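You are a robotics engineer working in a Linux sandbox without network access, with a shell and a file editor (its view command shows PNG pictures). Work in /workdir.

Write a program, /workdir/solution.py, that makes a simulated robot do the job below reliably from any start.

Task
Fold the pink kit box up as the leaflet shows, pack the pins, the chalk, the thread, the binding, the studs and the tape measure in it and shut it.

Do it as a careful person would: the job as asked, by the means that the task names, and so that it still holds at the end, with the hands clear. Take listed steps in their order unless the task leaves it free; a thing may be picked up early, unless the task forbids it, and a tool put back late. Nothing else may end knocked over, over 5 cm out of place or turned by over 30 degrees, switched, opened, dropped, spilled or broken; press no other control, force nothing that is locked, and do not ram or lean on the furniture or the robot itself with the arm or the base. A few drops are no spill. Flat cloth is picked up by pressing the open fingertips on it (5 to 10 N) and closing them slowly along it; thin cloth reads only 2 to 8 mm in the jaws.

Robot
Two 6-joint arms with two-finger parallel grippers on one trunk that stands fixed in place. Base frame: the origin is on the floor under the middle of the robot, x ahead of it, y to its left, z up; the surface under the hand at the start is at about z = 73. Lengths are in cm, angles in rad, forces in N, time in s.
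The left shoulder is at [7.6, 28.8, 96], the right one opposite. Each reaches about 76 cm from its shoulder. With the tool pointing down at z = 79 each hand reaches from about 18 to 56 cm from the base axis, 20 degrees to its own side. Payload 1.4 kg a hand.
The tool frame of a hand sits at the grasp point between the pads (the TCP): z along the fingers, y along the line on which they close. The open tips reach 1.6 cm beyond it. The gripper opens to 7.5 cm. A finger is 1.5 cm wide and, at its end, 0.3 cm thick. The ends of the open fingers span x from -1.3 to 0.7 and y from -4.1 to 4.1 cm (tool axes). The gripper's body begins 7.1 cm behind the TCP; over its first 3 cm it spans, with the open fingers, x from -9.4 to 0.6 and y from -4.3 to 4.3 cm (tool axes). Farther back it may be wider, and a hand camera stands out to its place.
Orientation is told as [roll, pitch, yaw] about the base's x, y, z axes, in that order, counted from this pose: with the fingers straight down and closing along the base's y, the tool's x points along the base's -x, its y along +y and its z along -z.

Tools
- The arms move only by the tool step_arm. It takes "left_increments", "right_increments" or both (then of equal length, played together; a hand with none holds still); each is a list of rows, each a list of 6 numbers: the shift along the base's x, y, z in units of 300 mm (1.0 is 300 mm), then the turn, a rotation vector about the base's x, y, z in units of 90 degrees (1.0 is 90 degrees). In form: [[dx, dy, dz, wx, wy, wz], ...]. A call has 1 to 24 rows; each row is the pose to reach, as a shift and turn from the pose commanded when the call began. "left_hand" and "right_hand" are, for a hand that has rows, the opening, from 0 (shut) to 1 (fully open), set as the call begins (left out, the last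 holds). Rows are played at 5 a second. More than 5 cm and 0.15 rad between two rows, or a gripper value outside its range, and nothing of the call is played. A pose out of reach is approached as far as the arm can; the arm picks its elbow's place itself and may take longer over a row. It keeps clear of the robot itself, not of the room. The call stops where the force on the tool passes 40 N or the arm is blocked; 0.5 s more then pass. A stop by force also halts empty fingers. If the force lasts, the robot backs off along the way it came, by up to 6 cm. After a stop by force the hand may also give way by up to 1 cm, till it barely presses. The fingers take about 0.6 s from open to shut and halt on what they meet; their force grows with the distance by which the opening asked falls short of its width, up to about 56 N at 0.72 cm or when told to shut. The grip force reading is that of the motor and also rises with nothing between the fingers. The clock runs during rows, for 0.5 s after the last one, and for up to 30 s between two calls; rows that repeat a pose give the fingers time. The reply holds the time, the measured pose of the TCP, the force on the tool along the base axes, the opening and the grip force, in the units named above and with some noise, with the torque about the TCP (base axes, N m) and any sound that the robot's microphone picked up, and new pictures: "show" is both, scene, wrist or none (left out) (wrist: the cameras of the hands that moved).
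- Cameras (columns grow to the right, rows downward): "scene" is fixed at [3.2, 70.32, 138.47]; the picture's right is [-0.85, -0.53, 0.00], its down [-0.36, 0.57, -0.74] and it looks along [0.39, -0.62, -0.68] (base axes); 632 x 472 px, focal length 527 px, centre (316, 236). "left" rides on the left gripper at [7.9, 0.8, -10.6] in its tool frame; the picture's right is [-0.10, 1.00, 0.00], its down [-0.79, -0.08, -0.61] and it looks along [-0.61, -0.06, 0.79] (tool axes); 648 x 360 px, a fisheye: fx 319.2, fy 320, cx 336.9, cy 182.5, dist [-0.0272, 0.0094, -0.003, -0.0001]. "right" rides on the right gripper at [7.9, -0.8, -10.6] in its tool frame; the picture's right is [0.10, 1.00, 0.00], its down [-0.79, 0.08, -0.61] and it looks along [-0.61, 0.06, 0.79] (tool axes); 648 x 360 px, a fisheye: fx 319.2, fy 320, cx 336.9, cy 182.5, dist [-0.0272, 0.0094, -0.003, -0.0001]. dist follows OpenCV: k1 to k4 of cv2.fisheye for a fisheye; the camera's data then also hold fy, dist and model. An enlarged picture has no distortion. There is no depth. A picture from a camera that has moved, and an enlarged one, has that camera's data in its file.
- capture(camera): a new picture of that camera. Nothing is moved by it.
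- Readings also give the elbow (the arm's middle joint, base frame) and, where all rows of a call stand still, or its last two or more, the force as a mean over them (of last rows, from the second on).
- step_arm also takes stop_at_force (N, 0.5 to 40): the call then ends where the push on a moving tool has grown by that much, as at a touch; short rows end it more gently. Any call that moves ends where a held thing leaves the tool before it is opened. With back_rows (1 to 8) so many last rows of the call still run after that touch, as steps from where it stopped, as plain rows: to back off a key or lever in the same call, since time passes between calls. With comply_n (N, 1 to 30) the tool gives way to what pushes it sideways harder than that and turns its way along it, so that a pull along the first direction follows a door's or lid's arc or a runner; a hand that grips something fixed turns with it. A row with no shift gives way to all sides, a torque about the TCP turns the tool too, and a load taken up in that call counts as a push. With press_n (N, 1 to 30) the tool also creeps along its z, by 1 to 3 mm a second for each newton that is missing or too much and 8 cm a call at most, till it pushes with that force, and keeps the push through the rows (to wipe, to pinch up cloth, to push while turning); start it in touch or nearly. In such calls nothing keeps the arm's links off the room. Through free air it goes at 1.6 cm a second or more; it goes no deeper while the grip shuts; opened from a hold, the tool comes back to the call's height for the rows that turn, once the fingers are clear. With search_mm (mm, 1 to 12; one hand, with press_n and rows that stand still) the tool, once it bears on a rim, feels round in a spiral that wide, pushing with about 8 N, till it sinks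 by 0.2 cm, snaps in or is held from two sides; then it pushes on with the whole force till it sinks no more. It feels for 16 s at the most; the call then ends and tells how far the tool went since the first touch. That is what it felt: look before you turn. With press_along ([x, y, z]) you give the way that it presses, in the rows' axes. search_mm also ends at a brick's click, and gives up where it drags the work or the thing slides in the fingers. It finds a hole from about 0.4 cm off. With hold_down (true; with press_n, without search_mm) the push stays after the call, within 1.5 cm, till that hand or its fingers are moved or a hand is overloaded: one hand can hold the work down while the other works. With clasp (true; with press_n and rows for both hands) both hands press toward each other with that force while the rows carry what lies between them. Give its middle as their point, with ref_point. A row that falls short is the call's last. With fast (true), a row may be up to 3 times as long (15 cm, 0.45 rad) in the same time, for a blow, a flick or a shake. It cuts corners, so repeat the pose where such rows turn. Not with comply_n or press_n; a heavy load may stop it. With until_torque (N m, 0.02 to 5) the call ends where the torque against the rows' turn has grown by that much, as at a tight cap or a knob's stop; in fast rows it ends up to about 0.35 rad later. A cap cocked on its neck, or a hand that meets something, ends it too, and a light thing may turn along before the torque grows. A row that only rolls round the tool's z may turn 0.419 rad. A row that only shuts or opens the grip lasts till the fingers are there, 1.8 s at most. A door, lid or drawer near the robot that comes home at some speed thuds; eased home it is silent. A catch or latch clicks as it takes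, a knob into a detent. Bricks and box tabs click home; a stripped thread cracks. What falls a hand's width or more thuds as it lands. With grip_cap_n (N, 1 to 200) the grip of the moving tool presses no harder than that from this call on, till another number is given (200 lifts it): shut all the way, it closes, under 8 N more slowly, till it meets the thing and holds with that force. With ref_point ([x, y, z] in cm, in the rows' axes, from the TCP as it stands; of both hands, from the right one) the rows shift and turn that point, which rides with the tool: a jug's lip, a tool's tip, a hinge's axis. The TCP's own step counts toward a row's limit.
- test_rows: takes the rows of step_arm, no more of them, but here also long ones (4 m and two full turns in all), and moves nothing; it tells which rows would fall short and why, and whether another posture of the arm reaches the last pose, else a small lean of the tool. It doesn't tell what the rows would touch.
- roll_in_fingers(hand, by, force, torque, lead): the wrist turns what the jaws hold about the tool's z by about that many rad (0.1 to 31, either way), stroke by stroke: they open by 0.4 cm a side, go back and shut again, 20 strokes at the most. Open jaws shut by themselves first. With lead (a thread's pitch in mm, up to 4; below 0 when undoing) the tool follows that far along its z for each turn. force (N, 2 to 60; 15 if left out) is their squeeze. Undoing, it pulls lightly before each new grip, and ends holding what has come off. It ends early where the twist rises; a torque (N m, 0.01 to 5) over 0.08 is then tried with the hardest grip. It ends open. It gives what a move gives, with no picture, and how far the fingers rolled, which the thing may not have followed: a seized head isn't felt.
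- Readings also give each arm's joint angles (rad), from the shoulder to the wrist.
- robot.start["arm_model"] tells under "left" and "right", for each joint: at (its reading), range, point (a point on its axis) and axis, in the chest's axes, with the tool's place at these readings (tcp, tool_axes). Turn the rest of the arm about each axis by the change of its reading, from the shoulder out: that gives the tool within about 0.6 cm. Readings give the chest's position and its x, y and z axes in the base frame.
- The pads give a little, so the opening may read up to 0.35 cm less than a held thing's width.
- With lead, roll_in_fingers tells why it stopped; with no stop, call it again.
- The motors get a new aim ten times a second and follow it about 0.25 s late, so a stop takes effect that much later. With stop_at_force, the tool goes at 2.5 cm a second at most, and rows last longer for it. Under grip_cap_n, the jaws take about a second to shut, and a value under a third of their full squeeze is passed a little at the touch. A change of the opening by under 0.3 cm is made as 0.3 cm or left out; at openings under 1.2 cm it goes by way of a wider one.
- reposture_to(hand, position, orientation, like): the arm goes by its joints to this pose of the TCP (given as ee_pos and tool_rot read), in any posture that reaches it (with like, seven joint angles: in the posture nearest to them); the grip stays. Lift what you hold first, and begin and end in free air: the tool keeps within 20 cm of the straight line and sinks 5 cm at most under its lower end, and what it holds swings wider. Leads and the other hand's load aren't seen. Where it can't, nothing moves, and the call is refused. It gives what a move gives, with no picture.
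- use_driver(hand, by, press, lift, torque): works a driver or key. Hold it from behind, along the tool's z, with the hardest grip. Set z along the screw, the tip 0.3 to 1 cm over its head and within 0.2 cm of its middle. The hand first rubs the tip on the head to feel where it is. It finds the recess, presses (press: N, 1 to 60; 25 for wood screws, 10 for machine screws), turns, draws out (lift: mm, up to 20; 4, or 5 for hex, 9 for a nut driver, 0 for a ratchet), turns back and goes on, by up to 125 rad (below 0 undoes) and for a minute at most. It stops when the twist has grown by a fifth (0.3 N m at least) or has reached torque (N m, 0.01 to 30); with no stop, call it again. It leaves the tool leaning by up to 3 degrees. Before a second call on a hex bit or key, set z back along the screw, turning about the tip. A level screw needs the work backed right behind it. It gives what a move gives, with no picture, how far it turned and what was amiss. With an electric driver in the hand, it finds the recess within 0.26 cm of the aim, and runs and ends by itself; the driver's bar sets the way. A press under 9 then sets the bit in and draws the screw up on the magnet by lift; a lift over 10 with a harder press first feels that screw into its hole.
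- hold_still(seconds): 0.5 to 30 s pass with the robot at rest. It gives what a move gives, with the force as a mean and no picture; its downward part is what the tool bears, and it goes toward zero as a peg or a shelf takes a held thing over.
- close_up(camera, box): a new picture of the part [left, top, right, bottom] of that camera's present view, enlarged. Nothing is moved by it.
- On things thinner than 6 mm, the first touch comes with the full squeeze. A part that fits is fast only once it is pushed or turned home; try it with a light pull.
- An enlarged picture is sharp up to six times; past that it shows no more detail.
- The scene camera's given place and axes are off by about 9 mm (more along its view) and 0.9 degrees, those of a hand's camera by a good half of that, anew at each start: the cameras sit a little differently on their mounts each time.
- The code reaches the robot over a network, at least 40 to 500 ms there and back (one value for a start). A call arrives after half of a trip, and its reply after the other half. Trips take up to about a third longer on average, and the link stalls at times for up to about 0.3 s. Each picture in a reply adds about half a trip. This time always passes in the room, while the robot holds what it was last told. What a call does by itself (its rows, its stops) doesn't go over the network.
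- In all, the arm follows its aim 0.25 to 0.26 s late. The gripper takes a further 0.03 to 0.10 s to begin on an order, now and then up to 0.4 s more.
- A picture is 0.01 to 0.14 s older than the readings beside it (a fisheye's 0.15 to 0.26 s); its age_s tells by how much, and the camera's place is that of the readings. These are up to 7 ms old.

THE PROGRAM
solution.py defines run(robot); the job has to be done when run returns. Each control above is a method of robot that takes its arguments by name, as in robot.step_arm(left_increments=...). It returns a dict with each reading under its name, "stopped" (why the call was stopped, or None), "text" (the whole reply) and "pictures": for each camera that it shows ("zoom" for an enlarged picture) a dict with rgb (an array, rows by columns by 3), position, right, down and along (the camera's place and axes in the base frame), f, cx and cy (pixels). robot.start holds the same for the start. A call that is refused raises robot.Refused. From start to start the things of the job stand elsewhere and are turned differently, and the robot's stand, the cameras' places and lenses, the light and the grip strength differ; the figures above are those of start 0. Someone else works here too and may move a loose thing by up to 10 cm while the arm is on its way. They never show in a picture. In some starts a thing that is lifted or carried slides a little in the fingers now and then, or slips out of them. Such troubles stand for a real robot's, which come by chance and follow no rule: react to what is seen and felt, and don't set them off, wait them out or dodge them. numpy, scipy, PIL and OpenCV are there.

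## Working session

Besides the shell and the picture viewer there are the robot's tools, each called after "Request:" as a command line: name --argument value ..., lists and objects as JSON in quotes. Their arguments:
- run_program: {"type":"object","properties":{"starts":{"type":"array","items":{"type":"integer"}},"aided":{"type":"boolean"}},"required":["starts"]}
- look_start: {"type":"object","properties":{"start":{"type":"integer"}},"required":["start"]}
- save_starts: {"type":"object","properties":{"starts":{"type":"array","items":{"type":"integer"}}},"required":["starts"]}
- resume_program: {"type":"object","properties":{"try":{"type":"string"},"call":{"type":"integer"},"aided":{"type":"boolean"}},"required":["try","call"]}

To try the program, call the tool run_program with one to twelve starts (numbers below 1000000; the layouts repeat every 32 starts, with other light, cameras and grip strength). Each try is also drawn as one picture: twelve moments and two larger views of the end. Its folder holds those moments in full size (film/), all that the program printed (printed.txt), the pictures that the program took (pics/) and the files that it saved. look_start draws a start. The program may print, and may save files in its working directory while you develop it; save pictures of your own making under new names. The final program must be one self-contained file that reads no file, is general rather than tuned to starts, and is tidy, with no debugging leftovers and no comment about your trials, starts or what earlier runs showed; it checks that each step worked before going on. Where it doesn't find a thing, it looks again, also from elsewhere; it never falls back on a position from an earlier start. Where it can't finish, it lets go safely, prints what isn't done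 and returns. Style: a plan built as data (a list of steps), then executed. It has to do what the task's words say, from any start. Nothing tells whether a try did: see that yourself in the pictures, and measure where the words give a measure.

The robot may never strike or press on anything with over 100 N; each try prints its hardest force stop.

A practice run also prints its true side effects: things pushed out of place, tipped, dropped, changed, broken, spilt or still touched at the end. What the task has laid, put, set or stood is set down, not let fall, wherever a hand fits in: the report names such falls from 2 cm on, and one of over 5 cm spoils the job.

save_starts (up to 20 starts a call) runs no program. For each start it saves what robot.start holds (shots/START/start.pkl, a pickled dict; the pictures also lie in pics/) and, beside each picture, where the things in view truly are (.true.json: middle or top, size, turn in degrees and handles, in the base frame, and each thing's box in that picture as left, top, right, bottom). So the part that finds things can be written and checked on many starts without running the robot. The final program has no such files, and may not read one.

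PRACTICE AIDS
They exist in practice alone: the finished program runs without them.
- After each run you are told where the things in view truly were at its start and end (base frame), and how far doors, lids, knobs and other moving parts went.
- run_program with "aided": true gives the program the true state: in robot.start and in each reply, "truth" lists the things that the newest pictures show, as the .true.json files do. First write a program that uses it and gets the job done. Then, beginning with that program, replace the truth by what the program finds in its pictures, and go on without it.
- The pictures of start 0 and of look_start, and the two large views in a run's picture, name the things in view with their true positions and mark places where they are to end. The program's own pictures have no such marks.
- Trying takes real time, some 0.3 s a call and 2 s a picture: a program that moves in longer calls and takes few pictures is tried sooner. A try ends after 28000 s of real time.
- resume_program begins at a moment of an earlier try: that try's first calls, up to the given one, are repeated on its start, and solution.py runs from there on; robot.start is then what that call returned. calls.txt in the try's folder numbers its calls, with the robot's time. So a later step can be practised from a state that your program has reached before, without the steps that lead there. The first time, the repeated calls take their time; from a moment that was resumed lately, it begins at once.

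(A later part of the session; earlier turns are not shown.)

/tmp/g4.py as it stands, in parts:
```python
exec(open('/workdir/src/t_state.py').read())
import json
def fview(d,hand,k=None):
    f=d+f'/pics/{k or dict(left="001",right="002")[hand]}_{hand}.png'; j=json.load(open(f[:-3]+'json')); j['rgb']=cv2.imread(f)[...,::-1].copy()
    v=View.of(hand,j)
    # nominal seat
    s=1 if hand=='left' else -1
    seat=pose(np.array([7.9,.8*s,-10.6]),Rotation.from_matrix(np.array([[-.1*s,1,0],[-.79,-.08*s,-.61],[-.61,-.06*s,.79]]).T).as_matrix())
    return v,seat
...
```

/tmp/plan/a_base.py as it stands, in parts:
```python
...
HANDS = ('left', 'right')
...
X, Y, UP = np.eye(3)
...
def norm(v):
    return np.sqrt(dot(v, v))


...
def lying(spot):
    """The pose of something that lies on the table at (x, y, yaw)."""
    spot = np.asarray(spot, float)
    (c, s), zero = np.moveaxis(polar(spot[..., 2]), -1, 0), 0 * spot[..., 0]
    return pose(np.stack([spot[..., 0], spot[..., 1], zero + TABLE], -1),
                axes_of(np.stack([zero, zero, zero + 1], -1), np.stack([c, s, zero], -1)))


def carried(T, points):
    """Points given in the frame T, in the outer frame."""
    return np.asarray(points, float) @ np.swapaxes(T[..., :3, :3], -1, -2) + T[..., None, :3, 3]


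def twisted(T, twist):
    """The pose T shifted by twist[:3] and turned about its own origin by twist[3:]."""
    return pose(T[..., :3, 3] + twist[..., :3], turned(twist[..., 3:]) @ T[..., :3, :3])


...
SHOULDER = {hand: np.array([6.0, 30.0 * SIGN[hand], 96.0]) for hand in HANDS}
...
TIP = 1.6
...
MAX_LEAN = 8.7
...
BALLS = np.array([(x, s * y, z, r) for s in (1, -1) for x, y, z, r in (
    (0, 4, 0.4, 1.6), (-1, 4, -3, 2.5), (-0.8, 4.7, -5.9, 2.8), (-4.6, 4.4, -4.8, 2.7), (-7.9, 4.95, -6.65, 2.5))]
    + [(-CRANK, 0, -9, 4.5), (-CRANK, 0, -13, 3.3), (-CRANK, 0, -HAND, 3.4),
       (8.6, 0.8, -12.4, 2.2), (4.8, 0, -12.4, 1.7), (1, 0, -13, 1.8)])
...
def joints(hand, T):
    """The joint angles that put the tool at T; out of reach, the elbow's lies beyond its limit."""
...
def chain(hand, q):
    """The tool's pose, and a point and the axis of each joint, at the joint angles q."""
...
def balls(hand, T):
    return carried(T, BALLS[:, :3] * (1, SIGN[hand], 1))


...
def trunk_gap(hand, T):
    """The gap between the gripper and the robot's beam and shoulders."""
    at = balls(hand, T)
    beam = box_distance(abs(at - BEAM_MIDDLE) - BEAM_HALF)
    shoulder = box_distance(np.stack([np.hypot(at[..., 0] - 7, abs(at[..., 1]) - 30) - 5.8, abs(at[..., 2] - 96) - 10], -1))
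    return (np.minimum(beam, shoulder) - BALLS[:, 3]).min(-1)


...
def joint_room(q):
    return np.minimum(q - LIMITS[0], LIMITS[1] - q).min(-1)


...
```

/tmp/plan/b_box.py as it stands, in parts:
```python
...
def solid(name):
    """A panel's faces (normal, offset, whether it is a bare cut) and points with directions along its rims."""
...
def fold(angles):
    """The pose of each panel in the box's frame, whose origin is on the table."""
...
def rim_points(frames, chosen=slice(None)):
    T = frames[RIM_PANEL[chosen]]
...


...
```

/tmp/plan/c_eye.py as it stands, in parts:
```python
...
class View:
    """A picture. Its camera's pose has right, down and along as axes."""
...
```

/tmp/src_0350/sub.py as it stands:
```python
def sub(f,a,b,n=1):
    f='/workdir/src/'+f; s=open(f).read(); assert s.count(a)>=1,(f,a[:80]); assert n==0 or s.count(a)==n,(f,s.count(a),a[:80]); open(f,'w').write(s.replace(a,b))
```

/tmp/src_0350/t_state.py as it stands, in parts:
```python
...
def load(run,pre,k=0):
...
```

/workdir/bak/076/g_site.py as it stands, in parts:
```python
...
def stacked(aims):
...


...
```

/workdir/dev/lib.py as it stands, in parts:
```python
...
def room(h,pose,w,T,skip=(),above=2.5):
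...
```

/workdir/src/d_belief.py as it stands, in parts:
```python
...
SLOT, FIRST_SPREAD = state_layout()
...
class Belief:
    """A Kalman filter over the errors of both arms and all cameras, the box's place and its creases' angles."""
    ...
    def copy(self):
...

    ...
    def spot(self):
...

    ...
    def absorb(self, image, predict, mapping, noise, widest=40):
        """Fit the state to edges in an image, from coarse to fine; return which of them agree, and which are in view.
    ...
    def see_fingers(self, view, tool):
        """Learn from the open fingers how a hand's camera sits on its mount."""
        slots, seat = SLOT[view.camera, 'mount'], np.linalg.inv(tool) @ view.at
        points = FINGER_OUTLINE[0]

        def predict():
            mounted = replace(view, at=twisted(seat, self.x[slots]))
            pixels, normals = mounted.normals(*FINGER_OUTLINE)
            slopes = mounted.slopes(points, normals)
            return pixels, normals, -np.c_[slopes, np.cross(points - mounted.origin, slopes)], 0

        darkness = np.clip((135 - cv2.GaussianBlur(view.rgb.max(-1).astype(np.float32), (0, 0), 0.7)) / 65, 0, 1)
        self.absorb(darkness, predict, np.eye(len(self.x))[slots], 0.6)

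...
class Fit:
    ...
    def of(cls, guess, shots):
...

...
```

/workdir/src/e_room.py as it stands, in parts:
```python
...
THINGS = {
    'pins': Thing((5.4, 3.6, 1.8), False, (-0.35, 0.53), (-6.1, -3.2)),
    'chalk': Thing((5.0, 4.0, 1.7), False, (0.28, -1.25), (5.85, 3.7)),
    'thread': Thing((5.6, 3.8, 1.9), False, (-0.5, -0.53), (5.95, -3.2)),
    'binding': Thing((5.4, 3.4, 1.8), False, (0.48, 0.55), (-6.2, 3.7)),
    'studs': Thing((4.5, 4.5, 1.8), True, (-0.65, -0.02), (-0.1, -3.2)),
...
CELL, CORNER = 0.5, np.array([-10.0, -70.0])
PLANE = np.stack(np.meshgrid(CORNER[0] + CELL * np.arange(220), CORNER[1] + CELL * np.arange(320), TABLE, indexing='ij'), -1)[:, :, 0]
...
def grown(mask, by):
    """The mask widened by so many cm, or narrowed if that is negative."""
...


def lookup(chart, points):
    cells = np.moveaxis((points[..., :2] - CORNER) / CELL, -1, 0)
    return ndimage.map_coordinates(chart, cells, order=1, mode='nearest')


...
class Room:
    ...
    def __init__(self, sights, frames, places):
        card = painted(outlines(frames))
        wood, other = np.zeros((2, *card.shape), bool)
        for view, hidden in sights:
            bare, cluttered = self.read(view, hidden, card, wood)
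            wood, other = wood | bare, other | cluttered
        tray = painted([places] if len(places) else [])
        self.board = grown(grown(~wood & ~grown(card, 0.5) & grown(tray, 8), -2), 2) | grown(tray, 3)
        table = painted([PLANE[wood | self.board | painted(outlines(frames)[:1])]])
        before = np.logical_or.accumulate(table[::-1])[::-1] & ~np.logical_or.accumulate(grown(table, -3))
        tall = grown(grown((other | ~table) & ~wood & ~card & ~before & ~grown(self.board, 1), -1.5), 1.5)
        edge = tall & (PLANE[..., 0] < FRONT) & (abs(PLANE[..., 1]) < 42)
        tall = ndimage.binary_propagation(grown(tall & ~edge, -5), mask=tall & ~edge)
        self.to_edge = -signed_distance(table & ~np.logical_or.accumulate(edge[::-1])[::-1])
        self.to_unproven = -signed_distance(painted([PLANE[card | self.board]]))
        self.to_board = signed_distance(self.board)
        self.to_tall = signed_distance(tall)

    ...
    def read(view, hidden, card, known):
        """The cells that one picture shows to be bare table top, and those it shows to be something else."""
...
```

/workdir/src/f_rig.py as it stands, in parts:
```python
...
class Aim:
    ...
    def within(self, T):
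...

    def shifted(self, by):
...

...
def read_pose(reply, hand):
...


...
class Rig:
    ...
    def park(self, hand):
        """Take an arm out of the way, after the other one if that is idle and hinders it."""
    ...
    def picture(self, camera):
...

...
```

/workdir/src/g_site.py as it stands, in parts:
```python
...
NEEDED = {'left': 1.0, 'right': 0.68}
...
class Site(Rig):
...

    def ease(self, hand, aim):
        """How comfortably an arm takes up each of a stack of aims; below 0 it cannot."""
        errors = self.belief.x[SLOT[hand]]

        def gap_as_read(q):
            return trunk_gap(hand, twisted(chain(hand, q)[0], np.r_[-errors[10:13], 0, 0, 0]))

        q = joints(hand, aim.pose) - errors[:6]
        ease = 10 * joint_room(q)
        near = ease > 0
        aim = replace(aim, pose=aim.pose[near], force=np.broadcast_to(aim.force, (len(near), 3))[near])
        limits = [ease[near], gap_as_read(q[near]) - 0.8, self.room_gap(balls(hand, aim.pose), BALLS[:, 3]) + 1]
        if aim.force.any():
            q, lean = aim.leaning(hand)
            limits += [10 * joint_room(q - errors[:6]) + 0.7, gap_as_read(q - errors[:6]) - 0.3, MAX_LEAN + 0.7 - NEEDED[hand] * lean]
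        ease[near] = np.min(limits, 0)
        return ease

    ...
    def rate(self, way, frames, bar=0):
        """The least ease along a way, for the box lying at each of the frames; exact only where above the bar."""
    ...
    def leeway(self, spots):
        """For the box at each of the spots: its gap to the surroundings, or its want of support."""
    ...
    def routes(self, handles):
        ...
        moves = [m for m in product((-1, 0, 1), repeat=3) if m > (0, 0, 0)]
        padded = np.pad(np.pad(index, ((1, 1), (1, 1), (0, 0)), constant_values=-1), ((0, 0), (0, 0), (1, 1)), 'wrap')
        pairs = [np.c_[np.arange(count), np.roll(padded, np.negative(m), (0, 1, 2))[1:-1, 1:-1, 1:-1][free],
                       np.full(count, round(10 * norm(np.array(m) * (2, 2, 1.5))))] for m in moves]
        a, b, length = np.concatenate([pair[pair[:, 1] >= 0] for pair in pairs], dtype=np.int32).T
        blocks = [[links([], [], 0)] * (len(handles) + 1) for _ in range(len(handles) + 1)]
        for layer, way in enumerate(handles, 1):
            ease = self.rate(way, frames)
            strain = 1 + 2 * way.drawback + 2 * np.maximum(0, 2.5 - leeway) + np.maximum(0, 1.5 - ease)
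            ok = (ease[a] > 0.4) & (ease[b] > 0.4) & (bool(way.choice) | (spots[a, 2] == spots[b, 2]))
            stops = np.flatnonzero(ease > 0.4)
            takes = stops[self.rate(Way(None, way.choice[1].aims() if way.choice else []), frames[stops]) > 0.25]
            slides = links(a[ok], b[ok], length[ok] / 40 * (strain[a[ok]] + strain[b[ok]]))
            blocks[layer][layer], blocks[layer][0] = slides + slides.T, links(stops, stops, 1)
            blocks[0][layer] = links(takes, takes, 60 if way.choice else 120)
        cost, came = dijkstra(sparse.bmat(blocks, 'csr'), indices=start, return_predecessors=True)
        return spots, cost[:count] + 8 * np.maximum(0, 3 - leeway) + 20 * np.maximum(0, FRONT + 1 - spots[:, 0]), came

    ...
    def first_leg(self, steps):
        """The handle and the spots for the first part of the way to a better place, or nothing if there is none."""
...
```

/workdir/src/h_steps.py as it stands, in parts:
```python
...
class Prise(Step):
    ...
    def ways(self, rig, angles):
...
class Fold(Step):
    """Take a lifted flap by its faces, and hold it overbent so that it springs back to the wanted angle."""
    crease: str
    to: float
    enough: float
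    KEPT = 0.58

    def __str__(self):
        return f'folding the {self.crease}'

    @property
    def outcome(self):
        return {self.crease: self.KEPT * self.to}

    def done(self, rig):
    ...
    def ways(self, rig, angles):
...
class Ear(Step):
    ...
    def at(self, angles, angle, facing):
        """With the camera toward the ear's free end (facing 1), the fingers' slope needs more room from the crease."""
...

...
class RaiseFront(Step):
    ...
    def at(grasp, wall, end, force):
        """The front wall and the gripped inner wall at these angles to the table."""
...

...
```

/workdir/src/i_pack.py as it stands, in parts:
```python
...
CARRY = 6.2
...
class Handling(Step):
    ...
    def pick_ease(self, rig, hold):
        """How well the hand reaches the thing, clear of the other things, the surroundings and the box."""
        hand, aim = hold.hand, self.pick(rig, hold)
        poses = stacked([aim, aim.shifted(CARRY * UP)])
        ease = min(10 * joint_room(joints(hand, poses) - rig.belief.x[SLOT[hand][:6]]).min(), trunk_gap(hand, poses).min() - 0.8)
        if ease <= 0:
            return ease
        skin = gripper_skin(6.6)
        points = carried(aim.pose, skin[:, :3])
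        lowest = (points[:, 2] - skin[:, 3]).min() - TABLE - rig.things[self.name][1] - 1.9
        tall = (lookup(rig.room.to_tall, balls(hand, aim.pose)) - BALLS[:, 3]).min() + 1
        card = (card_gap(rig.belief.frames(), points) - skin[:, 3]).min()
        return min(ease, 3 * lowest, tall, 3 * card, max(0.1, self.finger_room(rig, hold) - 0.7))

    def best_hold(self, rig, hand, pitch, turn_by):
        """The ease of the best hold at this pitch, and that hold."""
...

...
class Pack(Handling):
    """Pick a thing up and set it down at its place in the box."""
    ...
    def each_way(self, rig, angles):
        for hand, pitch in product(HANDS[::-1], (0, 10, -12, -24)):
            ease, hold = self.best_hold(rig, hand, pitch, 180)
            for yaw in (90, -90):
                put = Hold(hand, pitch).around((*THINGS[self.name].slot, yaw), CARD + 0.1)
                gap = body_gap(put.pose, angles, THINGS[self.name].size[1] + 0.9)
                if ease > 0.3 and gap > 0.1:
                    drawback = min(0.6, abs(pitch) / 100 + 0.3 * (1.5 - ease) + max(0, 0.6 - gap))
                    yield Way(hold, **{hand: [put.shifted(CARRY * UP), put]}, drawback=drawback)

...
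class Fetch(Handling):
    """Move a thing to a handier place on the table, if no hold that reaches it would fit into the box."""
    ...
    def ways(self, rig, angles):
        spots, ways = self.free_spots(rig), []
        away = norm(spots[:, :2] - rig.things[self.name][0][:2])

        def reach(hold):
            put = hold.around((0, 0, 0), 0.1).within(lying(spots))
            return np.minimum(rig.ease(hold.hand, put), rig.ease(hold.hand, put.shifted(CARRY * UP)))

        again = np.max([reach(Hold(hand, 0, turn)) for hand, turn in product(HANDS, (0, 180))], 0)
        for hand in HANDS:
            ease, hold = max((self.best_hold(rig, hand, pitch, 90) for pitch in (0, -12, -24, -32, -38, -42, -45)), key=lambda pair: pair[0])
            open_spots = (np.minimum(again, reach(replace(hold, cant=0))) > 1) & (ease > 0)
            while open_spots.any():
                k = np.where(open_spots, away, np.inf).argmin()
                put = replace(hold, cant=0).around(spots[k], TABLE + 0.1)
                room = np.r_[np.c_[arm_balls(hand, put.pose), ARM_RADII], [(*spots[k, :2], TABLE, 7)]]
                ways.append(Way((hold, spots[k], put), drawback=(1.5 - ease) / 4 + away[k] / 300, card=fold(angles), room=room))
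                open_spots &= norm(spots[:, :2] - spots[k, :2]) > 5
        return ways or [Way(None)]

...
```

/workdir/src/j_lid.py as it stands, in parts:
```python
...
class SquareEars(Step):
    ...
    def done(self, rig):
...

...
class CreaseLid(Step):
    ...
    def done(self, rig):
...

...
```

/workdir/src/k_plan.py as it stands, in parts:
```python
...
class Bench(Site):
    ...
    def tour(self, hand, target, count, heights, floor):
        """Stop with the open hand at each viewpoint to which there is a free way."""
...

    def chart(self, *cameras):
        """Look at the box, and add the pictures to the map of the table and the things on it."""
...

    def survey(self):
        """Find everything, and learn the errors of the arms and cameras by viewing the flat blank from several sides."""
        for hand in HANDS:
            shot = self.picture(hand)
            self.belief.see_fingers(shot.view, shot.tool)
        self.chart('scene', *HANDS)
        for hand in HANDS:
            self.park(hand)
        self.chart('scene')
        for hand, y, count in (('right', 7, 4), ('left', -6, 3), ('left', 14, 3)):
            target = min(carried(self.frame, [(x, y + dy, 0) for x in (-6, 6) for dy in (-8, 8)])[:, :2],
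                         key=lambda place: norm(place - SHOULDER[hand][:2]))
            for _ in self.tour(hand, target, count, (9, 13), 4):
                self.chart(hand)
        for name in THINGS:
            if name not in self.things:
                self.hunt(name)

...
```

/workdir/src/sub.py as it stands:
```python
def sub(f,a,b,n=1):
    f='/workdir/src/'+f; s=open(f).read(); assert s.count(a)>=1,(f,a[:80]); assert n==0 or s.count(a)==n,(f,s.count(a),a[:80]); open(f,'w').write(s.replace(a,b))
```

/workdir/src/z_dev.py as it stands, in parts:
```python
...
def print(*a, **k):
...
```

View /tmp/a.png

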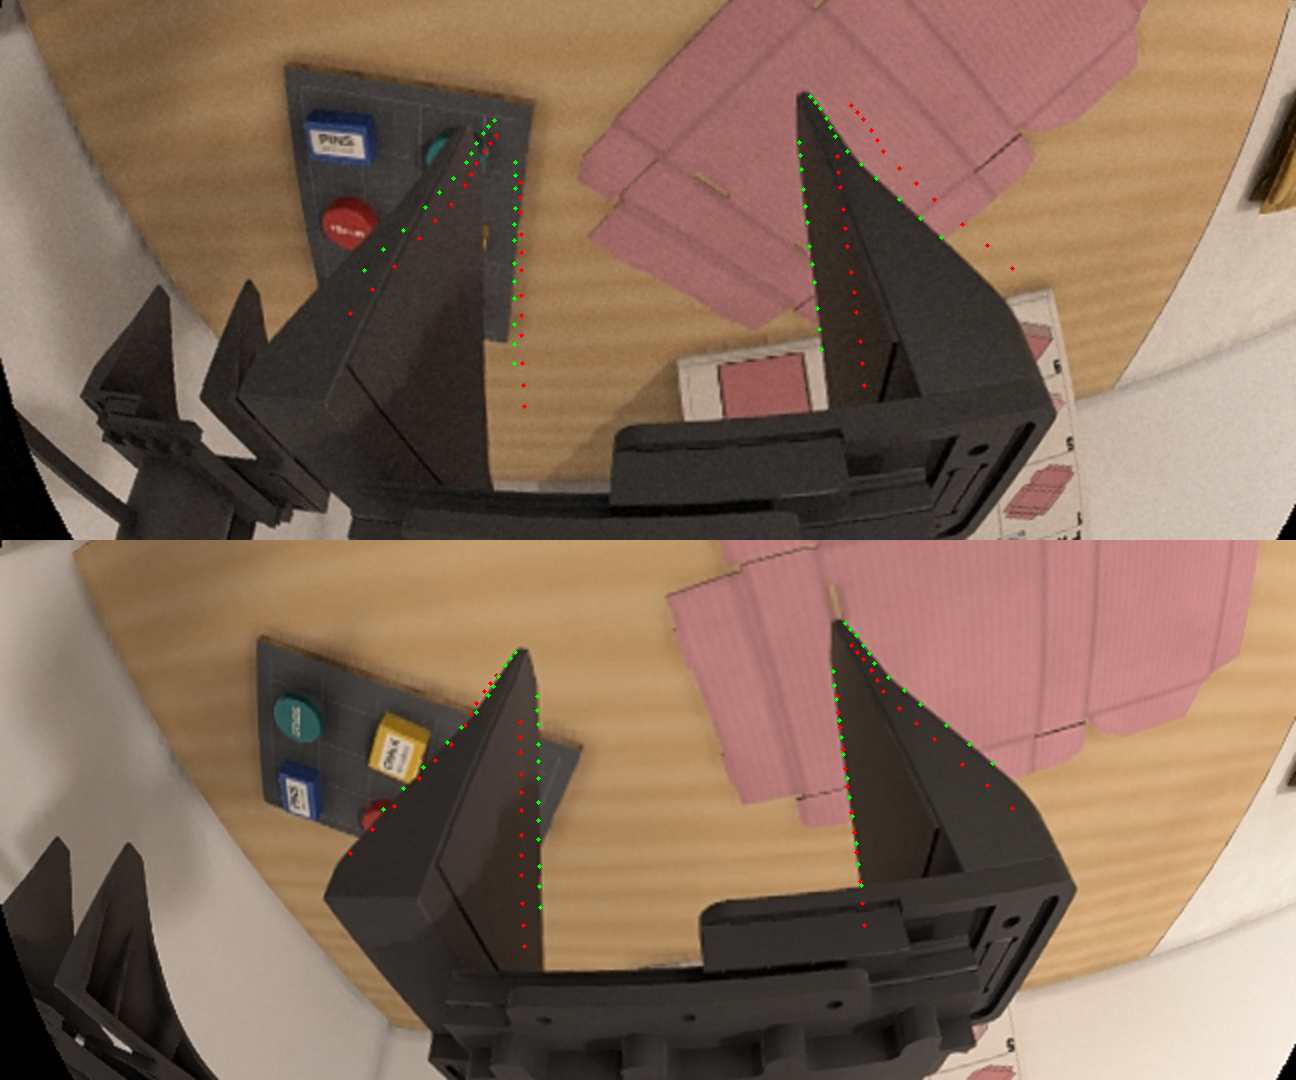

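```bash
cd /workdir; python3 - <<'E'
import sys; sys.path.insert(0,'/workdir/src')
from sub import sub
sub('d_belief.py','''        """Learn from the open fingers how a hand's camera sits on its mount."""''','''        """Learn from the open fingers how a hand's camera sits on its mount; return the share of their edges that agrees."""''')
sub('d_belief.py','''        self.absorb(darkness, predict, np.eye(len(self.x))[slots], 0.6)''','''        return self.absorb(darkness, predict, np.eye(len(self.x))[slots], 0.6)[0].mean()''')
E
cat > /tmp/g5.py <<'E'
exec(open('/tmp/g4.py').read().split("if __name__")[0])
from multiprocessing import Pool
st=pickle.load(open('/workdir/shots/0/start.pkl','rb')); SEAT={h:np.linalg.inv(read_pose(st,h))@View.of(h,st['pictures'][h]).at for h in HANDS}
def one(d):
    out={}
    for hand in HANDS:
        fs=sorted(glob.glob(d+f'/pics/0[01]?_{hand}.png')); R=[]
        for f in fs[1:]:
            v,_=fview(d,hand,f.split('/')[-1][:3]); b=Belief(); s=b.see_fingers(v,v.at@np.linalg.inv(SEAT[hand])); m=b.x[SLOT[hand,'mount']]
            T=twisted(SEAT[hand],m); tips=np.array([(0,y,TIP) for y in(-3.75,3.75)])
            R.append((s,*carried(np.linalg.inv(T),tips).mean(0)))
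        out[hand]=np.array(R)
    return d,out
ds=[d for p in('098','099','104','110','112','117') for d in sorted(glob.glob(f'/workdir/runs/{p}_start*'))]
res=Pool(6).map(one,ds); pickle.dump(res,open('/tmp/g5.pkl','wb'))
rows=[]
for d,o in res:
    for h,R in o.items():
        if len(R)<3: continue
        good=R[R[:,0]>=R[:,0].max()-.07]; ref=np.median(good[:,1:],0); e=norm(R[:,1:]-ref)
        rows+=[(r[0],x,k==0) for k,(r,x) in enumerate(zip(R,e))]
        if e[0]>.2 or R[0,0]<.75: print(d.split('/')[-1],h,R[:,0].round(2),e.round(2))
rows=np.array(rows)
for lo in np.arange(0,1.01,.1):
    s=rows[(rows[:,0]>=lo-1e-9)&(rows[:,0]<lo+.1-1e-9)]
    if len(s): print(round(lo,1),len(s),int(s[:,2].sum()),np.percentile(s[:,1],(50,90,100)).round(2))
E
nproc; python3 /tmp/g5.py
```

```text
2
098_start56 right [0.73 0.77 0.96 1.  ] [0.12 0.08 0.01 0.01]
099_start76 right [0.69 0.69 1.   1.   0.98] [0.15 0.13 0.08 0.03 0.  ]
099_start78 right [0.73 0.73 1.   0.98] [0.05 0.03 0.03 0.03]
104_start112 right [0.67 0.67 1.   0.98] [0.1  0.14 0.03 0.03]
110_start118 right [0.73 0.73 0.98 1.   0.98] [0.17 0.15 0.   0.01 0.08]
110_start120 right [0.6  0.6  0.98 1.  ] [0.18 0.17 0.02 0.02]
112_start132 right [0.73 0.73 0.96 1.  ] [0.07 0.08 0.02 0.02]
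112_start134 right [0.73 0.73 1.   0.94] [0.06 0.04 0.06 0.06]
112_start140 right [0.71 0.71 1.   1.   1.  ] [0.14 0.19 0.04 0.01 0.  ]
0.5 1 0 [0.12 0.12 0.12]
0.6 6 3 [0.15 0.17 0.18]
0.7 54 24 [0.08 0.15 0.19]
0.8 47 22 [0.05 0.1  0.18]
0.9 81 17 [0.03 0.08 0.13]
1.0 105 5 [0.03 0.08 0.12]
```

```bash
cd /workdir; ls runs/117_start147/pics/*.png | head -24 | xargs -n1 basename | tr '\n' ' '; cat > /tmp/g6.py <<'E'
import pickle,numpy as np
np.set_printoptions(precision=2,suppress=True,linewidth=200)
res=pickle.load(open('/tmp/g5.pkl','rb'))
print([ (d[-3:],len(o['left']),len(o['right'])) for d,o in res[-12:]])
for d,o in res:
    if d.endswith('147'): print(o)
for h in ('left','right'): print(h,np.sort([o[h][0,0] for d,o in res if len(o[h])]))
E
python3 /tmp/g6.py
```

```text
000_left.png 000_right.png 000_scene.png 001_left.png 002_right.png 003_scene.png 004_left.png 005_right.png 009_scene.png 013_right.png 016_right.png 020_right.png 023_right.png 030_left.png 034_left.png 038_left.png 039_scene.png 045_left.png 049_left.png 053_left.png 059_left.png 060_scene.png 070_left.png 071_scene.png [('141', 2, 4), ('142', 2, 4), ('143', 2, 4), ('144', 2, 4), ('145', 2, 4), ('146', 2, 4), ('147', 2, 4), ('148', 2, 4), ('149', 2, 4), ('150', 2, 5), ('151', 2, 4), ('152', 2, 4)]
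{'left': array([[ 0.56, -0.6 , -1.63, 16.37],
       [ 0.56, -0.6 , -1.67, 16.42]]), 'right': array([[ 0.79,  0.09, -0.92, 15.29],
       [ 0.79,  0.09, -0.91, 15.28],
       [ 1.  ,  0.08, -0.88, 15.25],
       [ 1.  ,  0.08, -0.86, 15.23]])}
left [0.56 0.6  0.69 0.73 0.75 0.75 0.75 0.77 0.79 0.79 0.79 0.79 0.79 0.79 0.79 0.79 0.81 0.81 0.81 0.81 0.81 0.81 0.83 0.83 0.83 0.83 0.83 0.85 0.85 0.85 0.85 0.85 0.85 0.85 0.88 0.88 0.88 0.88 0.88
 0.88 0.9  0.9  0.9  0.9  0.9  0.92 0.92 0.92 0.92 0.92 0.92 0.94 0.94 0.94 0.94 0.94 0.94 0.94 0.94 0.94 0.96 0.96 0.96 0.96 0.96 0.96 1.   1.   1.   1.   1.  ]
right [0.6  0.67 0.69 0.71 0.73 0.73 0.73 0.73 0.73 0.75 0.75 0.77 0.77 0.77 0.77 0.79 0.79 0.79 0.79 0.79 0.79 0.79 0.79 0.79 0.79 0.79 0.79 0.81 0.81 0.81 0.81 0.81 0.81 0.81 0.83 0.83 0.83 0.83 0.83
 0.85 0.85 0.85 0.85 0.88 0.88 0.88 0.9  0.9  0.9  0.92 0.92 0.92 0.94 0.94 0.94 0.94 0.96 0.96 0.96 0.96 0.96 0.98 0.98 0.98 0.98 0.98 1.   1.   1.   1.   1.  ]
```

```bash
cd /workdir; sed -i "s#pics/0\[01\]?_{hand}.png'))#pics/0[0-3]?_{hand}.png'))[:6]#; s/if e\[0\]>.2 or R\[0,0\]<.75/if e[0]>.2/" /tmp/g5.py; python3 /tmp/g5.py; python3 - <<'E'
import pickle,numpy as np
np.set_printoptions(precision=2,suppress=True,linewidth=200)
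res=pickle.load(open('/tmp/g5.pkl','rb'))
for h in ('left','right'): print(h,'first tour view',np.sort([o[h][2,0] for d,o in res if len(o[h])>2])[:12],'best',np.sort([o[h][:,0].max() for d,o in res if len(o[h])>2])[:12])
E
cd runs; for r in 117_start141 117_start147 117_start150 117_start152; do ls $r/pics/*_left.png | tail -1; done
```

```text
117_start147 left [0.56 0.56 0.98 1.   1.  ] [1.86 1.92 0.03 0.02 0.03]
0.3 4 0 [0.26 1.04 1.31]
0.4 7 0 [0.28 0.84 0.85]
0.5 25 1 [0.13 1.88 1.97]
0.6 25 5 [0.06 0.15 0.2 ]
0.7 99 37 [0.06 0.14 0.2 ]
0.8 132 51 [0.05 0.11 0.18]
0.9 211 38 [0.03 0.08 0.15]
1.0 197 10 [0.02 0.07 0.14]
left first tour view [0.31 0.33 0.35 0.46 0.48 0.48 0.48 0.5  0.5  0.5  0.5  0.52] best [0.71 0.73 0.79 0.79 0.79 0.81 0.81 0.81 0.81 0.85 0.88 0.88]
right first tour view [0.85 0.9  0.92 0.92 0.94 0.94 0.96 0.96 0.96 0.96 0.96 0.98] best [0.98 0.98 0.98 1.   1.   1.   1.   1.   1.   1.   1.   1.  ]
117_start141/pics/988_left.png
117_start147/pics/969_left.png
117_start150/pics/759_left.png
117_start152/pics/731_left.png
```

```bash
cd /workdir; python3 - <<'E'
import sys; sys.path.insert(0,'/workdir/src')
from sub import sub
sub('k_plan.py','''    def survey(self):
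        """Find everything, and learn the errors of the arms and cameras by viewing the flat blank from several sides."""
        for hand in HANDS:
            shot = self.picture(hand)
            self.belief.see_fingers(shot.view, shot.tool)
        self.chart('scene', *HANDS)
        for hand in HANDS:
            self.park(hand)
        self.chart('scene')
''','''    def learn_mount(self, hand):
        """Learn how a hand's camera sits, if the open fingers stand out well from what is behind them."""
        shot, trial = self.picture(hand), self.belief.copy()
        clear = trial.see_fingers(shot.view, shot.tool) > 0.68
        if clear:
            self.belief = trial
        return clear

    def survey(self):
        """Find everything, and learn the errors of the arms and cameras by viewing the flat blank from several sides."""
        unsure = [hand for hand in HANDS if not self.learn_mount(hand)]
        self.chart('scene', *HANDS)
        for hand in HANDS:
            self.park(hand)
        self.chart('scene')
        for hand in unsure:
            for _ in self.tour(hand, self.belief.spot[:2], 8, (13, 18), 6):
                if self.learn_mount(hand):
                    break
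''')
sub('i_pack.py','(0, 10, -12, -24)):','(0, 10, 20, -12, -24)):')
sub('i_pack.py','''            ease, hold = max((self.best_hold(rig, hand, pitch, 90) for pitch in (0, -12, -24, -32, -38, -42, -45)), key=lambda pair: pair[0])''',
'''            holds = (self.best_hold(rig, hand, pitch, 90) for pitch in (0, 10, 18, 24, -12, -24, -32, -38, -42, -45))
            ease, hold = max(holds, key=lambda pair: pair[0])''')
sub('h_steps.py','''    enough: float
    KEPT = 0.58''','''    enough: float
    tries = 9
    KEPT = 0.58''')
E
cat > /tmp/g7.py <<'E'
exec(open('/workdir/src/t_state.py').read())
import json
rig,plan=load('117_145','27',1); st=Pack('studs')
print([(w.choice,round(w.drawback,2)) for w in st.each_way(rig,rig.belief.angles)])
t=time.time(); print([(w.choice[0],w.choice[1],round(w.drawback,2)) for w in Fetch('studs').ways(rig,rig.belief.angles)][:2],time.time()-t)
# nearest things over the layouts
rows=[]
for s in range(32):
    T={}
    for f in glob.glob(f'/workdir/shots/{s}/pics/*.true.json'):
        j=json.load(open(f)); j=j if isinstance(j,list) else j.get('things',j)
        for t in j:
            if t['name'] in THINGS: T[t['name']]=t
    for n,t in T.items(): rows.append((round(norm(np.array(t['centre'][:2])-SHOULDER['right'][:2]),1),s,n,t['centre'][:2],t['yaw']))
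for d,s,n,c,yaw in sorted(rows)[:7]:
    out=[]
    for dx in (0,-1.5,-3):
        rig.things={n:(np.array([c[0]+dx,c[1],yaw]),.9),'x':(np.array([90,0,0.]),0)}; THINGS['x']=THINGS['pins']; st=Pack(n)
        out.append((len(list(st.each_way(rig,rig.belief.angles))),max((round(float(st.best_hold(rig,h,p,90)[0]),2),h[0],p) for h in HANDS for p in (0,10,18,24,-12,-24,-38))))
    print(d,s,n,c,out)
E
python3 /tmp/g7.py; cat > /tmp/g8.py <<'E'
import cv2,glob,numpy as np
d='/workdir/runs/117_start145'
F=sorted(glob.glob(d+'/pics/*_scene.png'),key=lambda f:int(f.split('/')[-1].split('_')[0]))
g=lambda f:cv2.cvtColor(cv2.imread(f),cv2.COLOR_BGR2GRAY)
a=g(F[2]); t=a[128:175,135:200]
for f in F:
    r=cv2.matchTemplate(g(f)[100:210,100:240],t,cv2.TM_CCOEFF_NORMED); print(f.split('/')[-1][:3],cv2.minMaxLoc(r)[3],round(r.max(),2),end=' | ')
E
python3 /tmp/g8.py
```

```text
[(Hold(hand='right', pitch=20, turn=180, cant=0), 0.6)]
[(Hold(hand='right', pitch=24, turn=180, cant=0), array([ 24., -10.,  60.]), np.float64(0.31)), (Hold(hand='right', pitch=24, turn=180, cant=0), array([28., -6., 45.]), np.float64(0.33))] 0.8353931903839111
15.5 17 studs [21.5, -29.1] [(2, (1.5, 'r', 18)), (1, (0.57, 'r', 18)), (0, (-0.12, 'r', 24))]
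18.2 1 studs [24.2, -28.7] [(6, (1.5, 'r', 18)), (6, (1.5, 'r', 18)), (2, (1.4, 'r', 18))]
19.7 21 thread [23.8, -21.6] [(6, (1.5, 'r', 18)), (1, (1.5, 'r', 18)), (0, (1.37, 'r', 18))]
19.9 21 binding [25.9, -31.0] [(8, (1.5, 'r', 18)), (8, (1.5, 'r', 18)), (7, (1.5, 'r', 18))]
21.5 5 pins [26.8, -24.7] [(6, (1.5, 'r', 18)), (6, (1.5, 'r', 18)), (6, (1.5, 'r', 18))]
22.6 20 studs [28.6, -29.0] [(6, (1.5, 'r', 18)), (6, (1.5, 'r', 18)), (6, (1.5, 'r', 18))]
23.0 17 chalk [27.8, -22.6] [(10, (1.5, 'r', 18)), (8, (1.5, 'r', 18)), (6, (1.5, 'r', 18))]
000 (35, 28) 1.0 | 003 (35, 28) 1.0 | 009 (35, 28) 1.0 | 115 (35, 28) 0.99 | 157 (35, 28) 0.99 | 174 (35, 28) 0.99 | 189 (35, 28) 0.99 | 335 (35, 28) 0.99 | 400 (35, 28) 0.99 | 429 (35, 28) 0.99 | 469 (35, 28) 0.99 | 484 (41, 21) 0.54 | 513 (41, 21) 0.53 | 616 (41, 21) 0.53 | 621 (41, 21) 0.53 | 643 (41, 21) 0.53 | 648 (41, 21) 0.53 | 670 (41, 21) 0.53 | 675 (41, 21) 0.53 | 697 (41, 21) 0.53 | 702 (41, 21) 0.53 | 724 (41, 21) 0.53 | 729 (41, 21) 0.53 | 751 (41, 21) 0.53 | 807 (41, 21) 0.53 | 817 (41, 21) 0.53 | 831 (41, 21) 0.53 | 854 (41, 21) 0.53 | 
```

```bash
cd /workdir; python3 - <<'E'
import sys; sys.path.insert(0,'/workdir/src')
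from sub import sub
sub('g_site.py','''    def ease(self, hand, aim):
        """How comfortably an arm takes up each of a stack of aims; below 0 it cannot."""
        errors = self.belief.x[SLOT[hand]]

        def gap_as_read(q):
            return trunk_gap(hand, twisted(chain(hand, q)[0], np.r_[-errors[10:13], 0, 0, 0]))

        q = joints(hand, aim.pose) - errors[:6]
''','''    def trunk_room(self, hand, q):
        """The gap to the trunk as the robot reckons it at these joint readings."""
        return trunk_gap(hand, twisted(chain(hand, q)[0], np.r_[-self.belief.x[SLOT[hand][10:13]], 0, 0, 0]))

    def ease(self, hand, aim):
        """How comfortably an arm takes up each of a stack of aims; below 0 it cannot."""
        offsets = self.belief.x[SLOT[hand][:6]]
        q = joints(hand, aim.pose) - offsets
''')
sub('g_site.py','gap_as_read(q[near]) - 0.8','self.trunk_room(hand, q[near]) - 0.8')
sub('g_site.py','''            limits += [10 * joint_room(q - errors[:6]) + 0.7, gap_as_read(q - errors[:6]) - 0.3, MAX_LEAN + 0.7 - NEEDED[hand] * lean]''',
'''            limits += [10 * joint_room(q - offsets) + 0.7, self.trunk_room(hand, q - offsets) - 0.3, MAX_LEAN + 0.7 - NEEDED[hand] * lean]''')
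sub('i_pack.py','''        poses = stacked([aim, aim.shifted(CARRY * UP)])
        ease = min(10 * joint_room(joints(hand, poses) - rig.belief.x[SLOT[hand][:6]]).min(), trunk_gap(hand, poses).min() - 0.8)
''','''        q = joints(hand, stacked([aim, aim.shifted(CARRY * UP)])) - rig.belief.x[SLOT[hand][:6]]
        ease = min(10 * joint_room(q).min(), rig.trunk_room(hand, q).min() - 0.8)
''')
E
python3 /tmp/g7.py | head -5; grep -n "off_the_trunk" -A16 src/a_base.py | head -40; ./pc 117_145 469 484; awk '$1+0>1010 && $1+0<1140' runs/117_start145/detail.txt | cut -c1-150; P=runs/117_start145/pics; ls $P | grep png | awk -F_ '$1>=469 && $1<=484'
```

```text
[(Hold(hand='right', pitch=10, turn=150, cant=7), np.float64(0.39)), (Hold(hand='right', pitch=20, turn=150, cant=0), np.float64(0.55))]
[(Hold(hand='right', pitch=18, turn=210, cant=0), array([26., -8., 60.]), np.float64(0.19)), (Hold(hand='right', pitch=18, turn=210, cant=0), array([36., -6., 15.]), np.float64(0.21))] 1.2394037246704102
15.5 17 studs [21.5, -29.1] [(2, (1.5, 'r', 18)), (1, (0.76, 'r', 18)), (0, (0.34, 'r', 24))]
18.2 1 studs [24.2, -28.7] [(6, (1.5, 'r', 18)), (6, (1.5, 'r', 18)), (2, (1.5, 'r', 18))]
19.7 21 thread [23.8, -21.6] [(6, (1.5, 'r', 18)), (4, (1.5, 'r', 18)), (0, (1.5, 'r', 18))]
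192:def off_the_trunk(hand, T):
193-    """The pose T, shifted away from the trunk if the robot would refuse it as too near."""
194-    for _ in range(3):
195-        gap, *beside = trunk_gap(hand, twisted(T, 0.1 * np.eye(4, 6, -1)))
196-        T = twisted(T, np.r_[unit(np.array(beside) - gap) * max(0, 0.6 - gap), 0, 0, 0])
197-    return T
198-
199-
200-def joint_room(q):
201-    return np.minimum(q - LIMITS[0], LIMITS[1] - q).min(-1)
202-
203-
204-def within_limits(q):
205-    """Joint angles that the arm can take; an elbow that is too straight bends without tilting the hand."""
206-    q = q + max(0, LIMITS[0, 2] + 0.005 - q[2]) * np.array([0, -0.5, 1, -0.5, 0, 0])
207-    return np.clip(q, LIMITS[0] + 0.005, LIMITS[1] - 0.005)
208-
469_scene c423 1067.7 | 472_left c426 1083.0 | 483_left c437 1106.6 | 484_scene c438 1106.8
1017 see l 0.98 (56,49,120) e[-1.3 -0.7 -0. ] lw=32/31
1019 == 14 folding the left wing ([-10.2, 23.3], -1, -10) 1.9
1024 see l 0.83 !lw13/28 (56,49,120) e[-1.1 -0.6 -0.2]
1067 see ls 0.97 (57,49,120) e[-1.1 -0.5 -0.4] lw=94/93
1070 slide ('right side', -10) [ 56.9  48.7 119.6] [32.9  6.7  5.6]
1083 see l 0.81 !f1/25 (57,49,120) e[-0.9 -0.4 -0.5]
1106 see ls 0.96 (33,7,6) e[-0.9 -0.3 -0.2]
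1108 == 15 lifting the lid flap ([0.0, 28.2], 1, 0) 2.0
1115 see l 0.98 (33,7,6) e[-1.  -0.3 -0.2]
1133 see l 0.90 (33,7,6) e[-1.2 -0.2 -0.3] lf=23/22
1135 == 16 folding the lid flap ([0.0, 28.2], 1, 0) 2.0
469_scene.png
472_left.png
483_left.png
484_scene.png
```

```bash
cd /workdir; cat > /tmp/g9.py <<'E'
exec(open('/workdir/src/t_state.py').read())
rig,plan=load('117_145','15',0); d=pickle.load(open(sorted(glob.glob('/workdir/runs/117_start145/state_15*'))[0],'rb'))
L=[t for n,t in d['truth'].items() if 'leaflet' in n]; print(L)
h,path=rig.first_leg([s for s in plan[15:] if not s.done(rig)]); print(h.choice[0],h.choice[1].section); print(np.c_[path,rig.leeway(np.repeat(path,40,0))[::40],rig.rate(h,lying(path))])
im=np.zeros((*PLANE.shape[:2],3),np.uint8); im[rig.room.to_tall<0]=(90,90,90); im[rig.room.to_board<0]=(120,60,0); im[rig.room.to_edge>0]+=np.uint8((0,30,30)); im=cv2.resize(im,None,fx=4,fy=4,interpolation=0)
px=lambda p:((np.asarray(p)[...,:2]-CORNER)/CELL*4+2)[...,::-1].round().astype(np.int32)
for s in path[::3]:
    cv2.polylines(im,[cv2.convexHull(px(rim_points(lying(s)@fold(rig.belief.angles))))],True,(200,120,255),1)
    for b,r in zip(balls('left',h.left[1].within(lying(s)).pose),BALLS[:,3]): cv2.circle(im,tuple(px(b)),int(r*8),(0,160,0),1)
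for t in L: cv2.polylines(im,[px(carried(lying((*t['centre'][:2],t['yaw'])),[(a*t['size'][0]/2,b*t['size'][1]/2,0) for a,b in((1,1),(1,-1),(-1,-1),(-1,1))]))],True,(0,255,255),1)
im=im[::-1,::-1][100:800,:1000]; a=cv2.imread('/workdir/runs/117_start145/pics/469_scene.png')[60:410,:500]; b=cv2.imread('/workdir/runs/117_start145/pics/484_scene.png')[60:410,:500]
cv2.imwrite('/tmp/a.png',np.vstack([im,np.hstack([a,b])]))
E
python3 /tmp/g9.py
```

```text
[{'name': 'kit box leaflet', 'centre': [75.5, 19.1, 86.3], 'size': [42.0, 19.3, 26.5], 'yaw': -87.0, 'tilt': 0, 'foot_top_z': [73.0, 99.5]}]
right side Section(origin=(np.float64(10.65), np.float64(1.0)), outward=(1, 0), facing=1, pitch=-10)
[[ 56.91  48.66 119.65   2.69   2.  ]
 [ 54.91  47.99 119.65   3.25   2.  ]
 [ 52.91  46.66 117.65   2.41   2.  ]
 [ 51.58  44.66 115.65   2.06   2.  ]
 [ 50.91  42.66 111.65   2.87   2.  ]
 [ 50.91  40.66 107.65   3.38   2.  ]
 [ 50.91  38.66 101.65   4.75   2.  ]
 [ 50.91  36.66  95.65   5.74   2.  ]
 [ 50.91  34.66  89.65   6.42   2.  ]
 [ 50.91  32.66  83.65   5.96   2.  ]
 [ 50.91  30.66  77.65   4.49   2.  ]
 [ 50.91  28.66  71.65   3.28   2.  ]
 [ 50.24  26.66  65.65   3.22   2.  ]
 [ 49.58  24.66  59.65   3.79   1.93]
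 [ 48.24  22.66  53.65   4.71   2.  ]
 [ 46.91  20.66  47.65   6.18   2.  ]
 [ 44.91  18.66  41.65   8.14   2.  ]
 [ 42.91  16.66  35.65   9.99   2.  ]
 [ 40.91  14.66  29.65  12.12   2.  ]
 [ 38.91  12.66  23.65  11.22   2.  ]
 [ 36.91  10.66  17.65  10.64   2.  ]
 [ 34.91   8.66  11.65  10.38   2.  ]
 [ 32.91   6.66   5.65   8.76   2.  ]]
```

View /tmp/a.png

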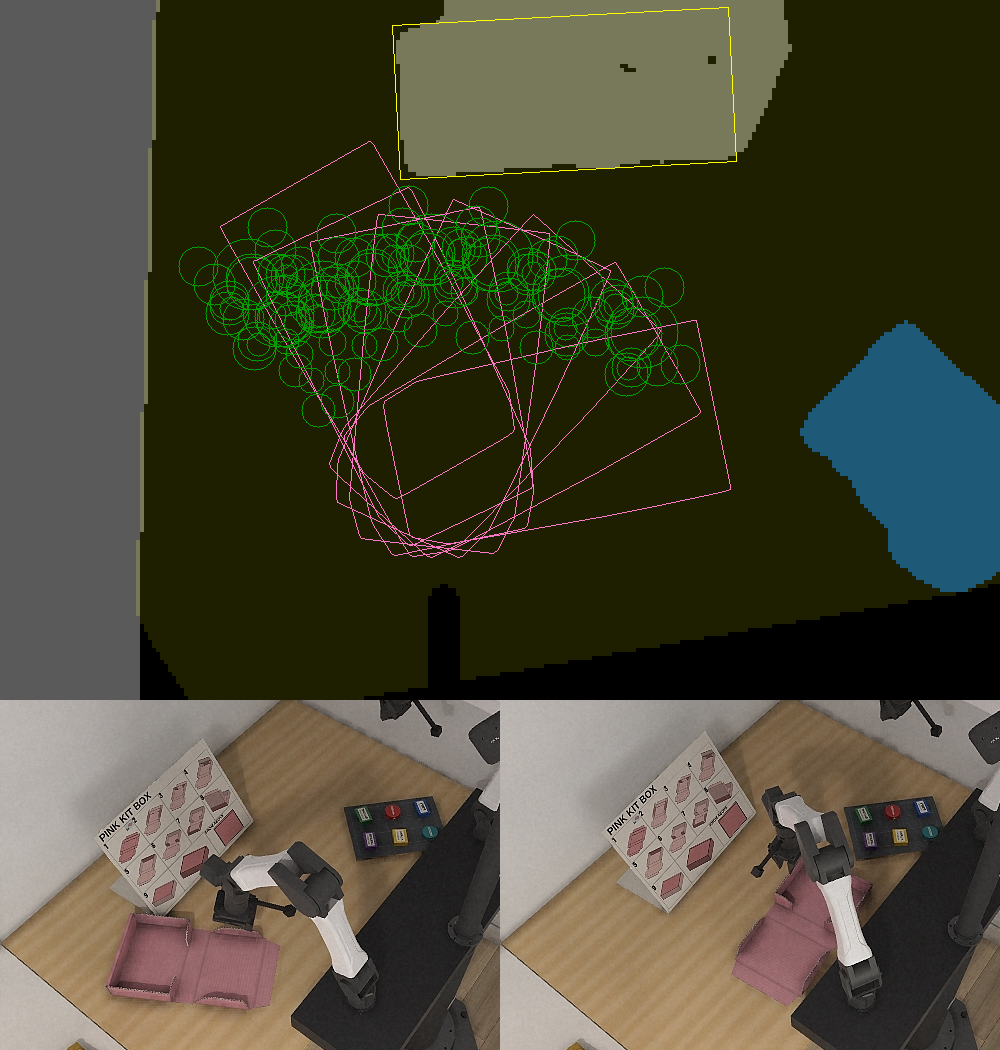

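```bash
cd /workdir; cat src/t_plan.py; python3 - <<'E'
import sys; sys.path.insert(0,'/workdir/src')
from sub import sub
sub('e_room.py','''def lookup(chart''','''def solid(mask, radius):
    """The mask without its specks and streaks, but with its corners."""
    return mask & grown(grown(mask, -radius), 1.6 * radius)


def lookup(chart''')
sub('e_room.py','grown(grown(~wood & ~grown(card, 0.5) & grown(tray, 8), -2), 2) | grown(tray, 3)','solid(~wood & ~grown(card, 0.5) & grown(tray, 8), 2) | grown(tray, 3)')
sub('e_room.py','tall = grown(grown((other | ~table) & ~wood & ~card & ~before & ~grown(self.board, 1), -1.5), 1.5)','tall = solid((other | ~table) & ~wood & ~card & ~before & ~grown(self.board, 1), 1.5)')
sub('g_site.py','2 * np.maximum(0, 2.5 - leeway)','0.8 * np.maximum(0, 4.2 - leeway) ** 2')
sub('g_site.py','8 * np.maximum(0, 3 - leeway)','8 * np.maximum(0, 4 - leeway)')
E
python3 /tmp/g9.py | head -14
```

```text
import pickle,time,sys,glob
exec(''.join(open(f).read() for f in sorted(glob.glob('/workdir/src/[a-k]_*.py'))))
np.set_printoptions(precision=1,suppress=True,linewidth=200)
ROOMS=pickle.load(open('/tmp/rooms.pkl','rb'))
def make(s):
    if '_' in s:
        G={'__name__':'x'}; exec(open('/workdir/src/t_room.py').read(),G); r,_=G['fresh'](s); rig=Bench(r.robot); rig.room=Room.__new__(Room); rig.room.__dict__.update(r.room.__dict__); rig.belief=Belief(r.belief.x,r.belief.P); rig.things=r.things; return rig
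    s=int(s)
    class R: start=pickle.load(open(f'/workdir/shots/{s}/start.pkl','rb'))
    spot,room,places,tr=ROOMS[s]; rig=Bench(R); rig.room=Room.__new__(Room); rig.room.__dict__.update(room); rig.belief.expect_spot(spot)
    for n,p in zip(THINGS,places): rig.things[n]=np.array([*p,tr.get(n,tr['binding'])['yaw']]),.9
    return rig
if __name__=='__main__':
  for s in sys.argv[1:]:
    rig=make(s); plan=best_plan(rig); out=f'{s} {rig.belief.spot}:'; t0=time.time(); legs=[]
    def slide(h,path):
        global out
        rig.belief.expect_spot(path[-1]); out+=f" >{'drag' if not h.choice else ''}({path[-1][0]:.0f},{path[-1][1]:.0f},{wrap(path[-1][2]):.0f})"; legs.append(1)
        if h.choice: rig.belief.expect({h.choice[0]:max(50,rig.belief.angles[h.choice[0]])})
    rig.slide=slide
    for k,st in enumerate(plan):
        if st.done(rig): continue
        try: rig.prepare(plan[k:]); r=rig.choose(st.ways(rig,rig.belief.angles),rig.frame)[0]; out+=f' {type(st).__name__[:2]}'+(f'{r:.1f}' if r<1 else '')
        except Trouble as e: out+=f' !!{type(st).__name__}'
        if st.outcome: rig.belief.expect(st.outcome)
        if isinstance(st,Pack): rig.packed[st.name]=0
        if isinstance(st,Fetch):
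            w=rig.choose(st.ways(rig,rig.belief.angles),rig.frame)[1]
            if w and w.choice: rig.things[st.name]=w.choice[1],0; out+=f'{w.choice[1]}'
    print(out,len(legs),'legs',round(time.time()-t0),'s',flush=True)
[{'name': 'kit box leaflet', 'centre': [75.5, 19.1, 86.3], 'size': [42.0, 19.3, 26.5], 'yaw': -87.0, 'tilt': 0, 'foot_top_z': [73.0, 99.5]}]
right side Section(origin=(np.float64(10.65), np.float64(1.0)), outward=(1, 0), facing=1, pitch=-10)
[[ 56.91  48.66 119.65   2.69   2.  ]
 [ 54.91  48.66 119.65   3.91   2.  ]
 [ 52.91  47.99 119.65   3.88   2.  ]
 [ 50.91  46.66 117.65   3.7    2.  ]
 [ 49.58  44.66 115.65   3.9    2.  ]
 [ 48.91  42.66 111.65   4.87   2.  ]
 [ 48.91  40.66 107.65   5.38   2.  ]
 [ 48.91  38.66 101.65   6.75   2.  ]
 [ 48.91  36.66  95.65   7.73   2.  ]
 [ 48.91  34.66  89.65   8.42   2.  ]
 [ 48.91  32.66  83.65   7.96   2.  ]
 [ 48.91  30.66  77.65   6.4    2.  ]
```

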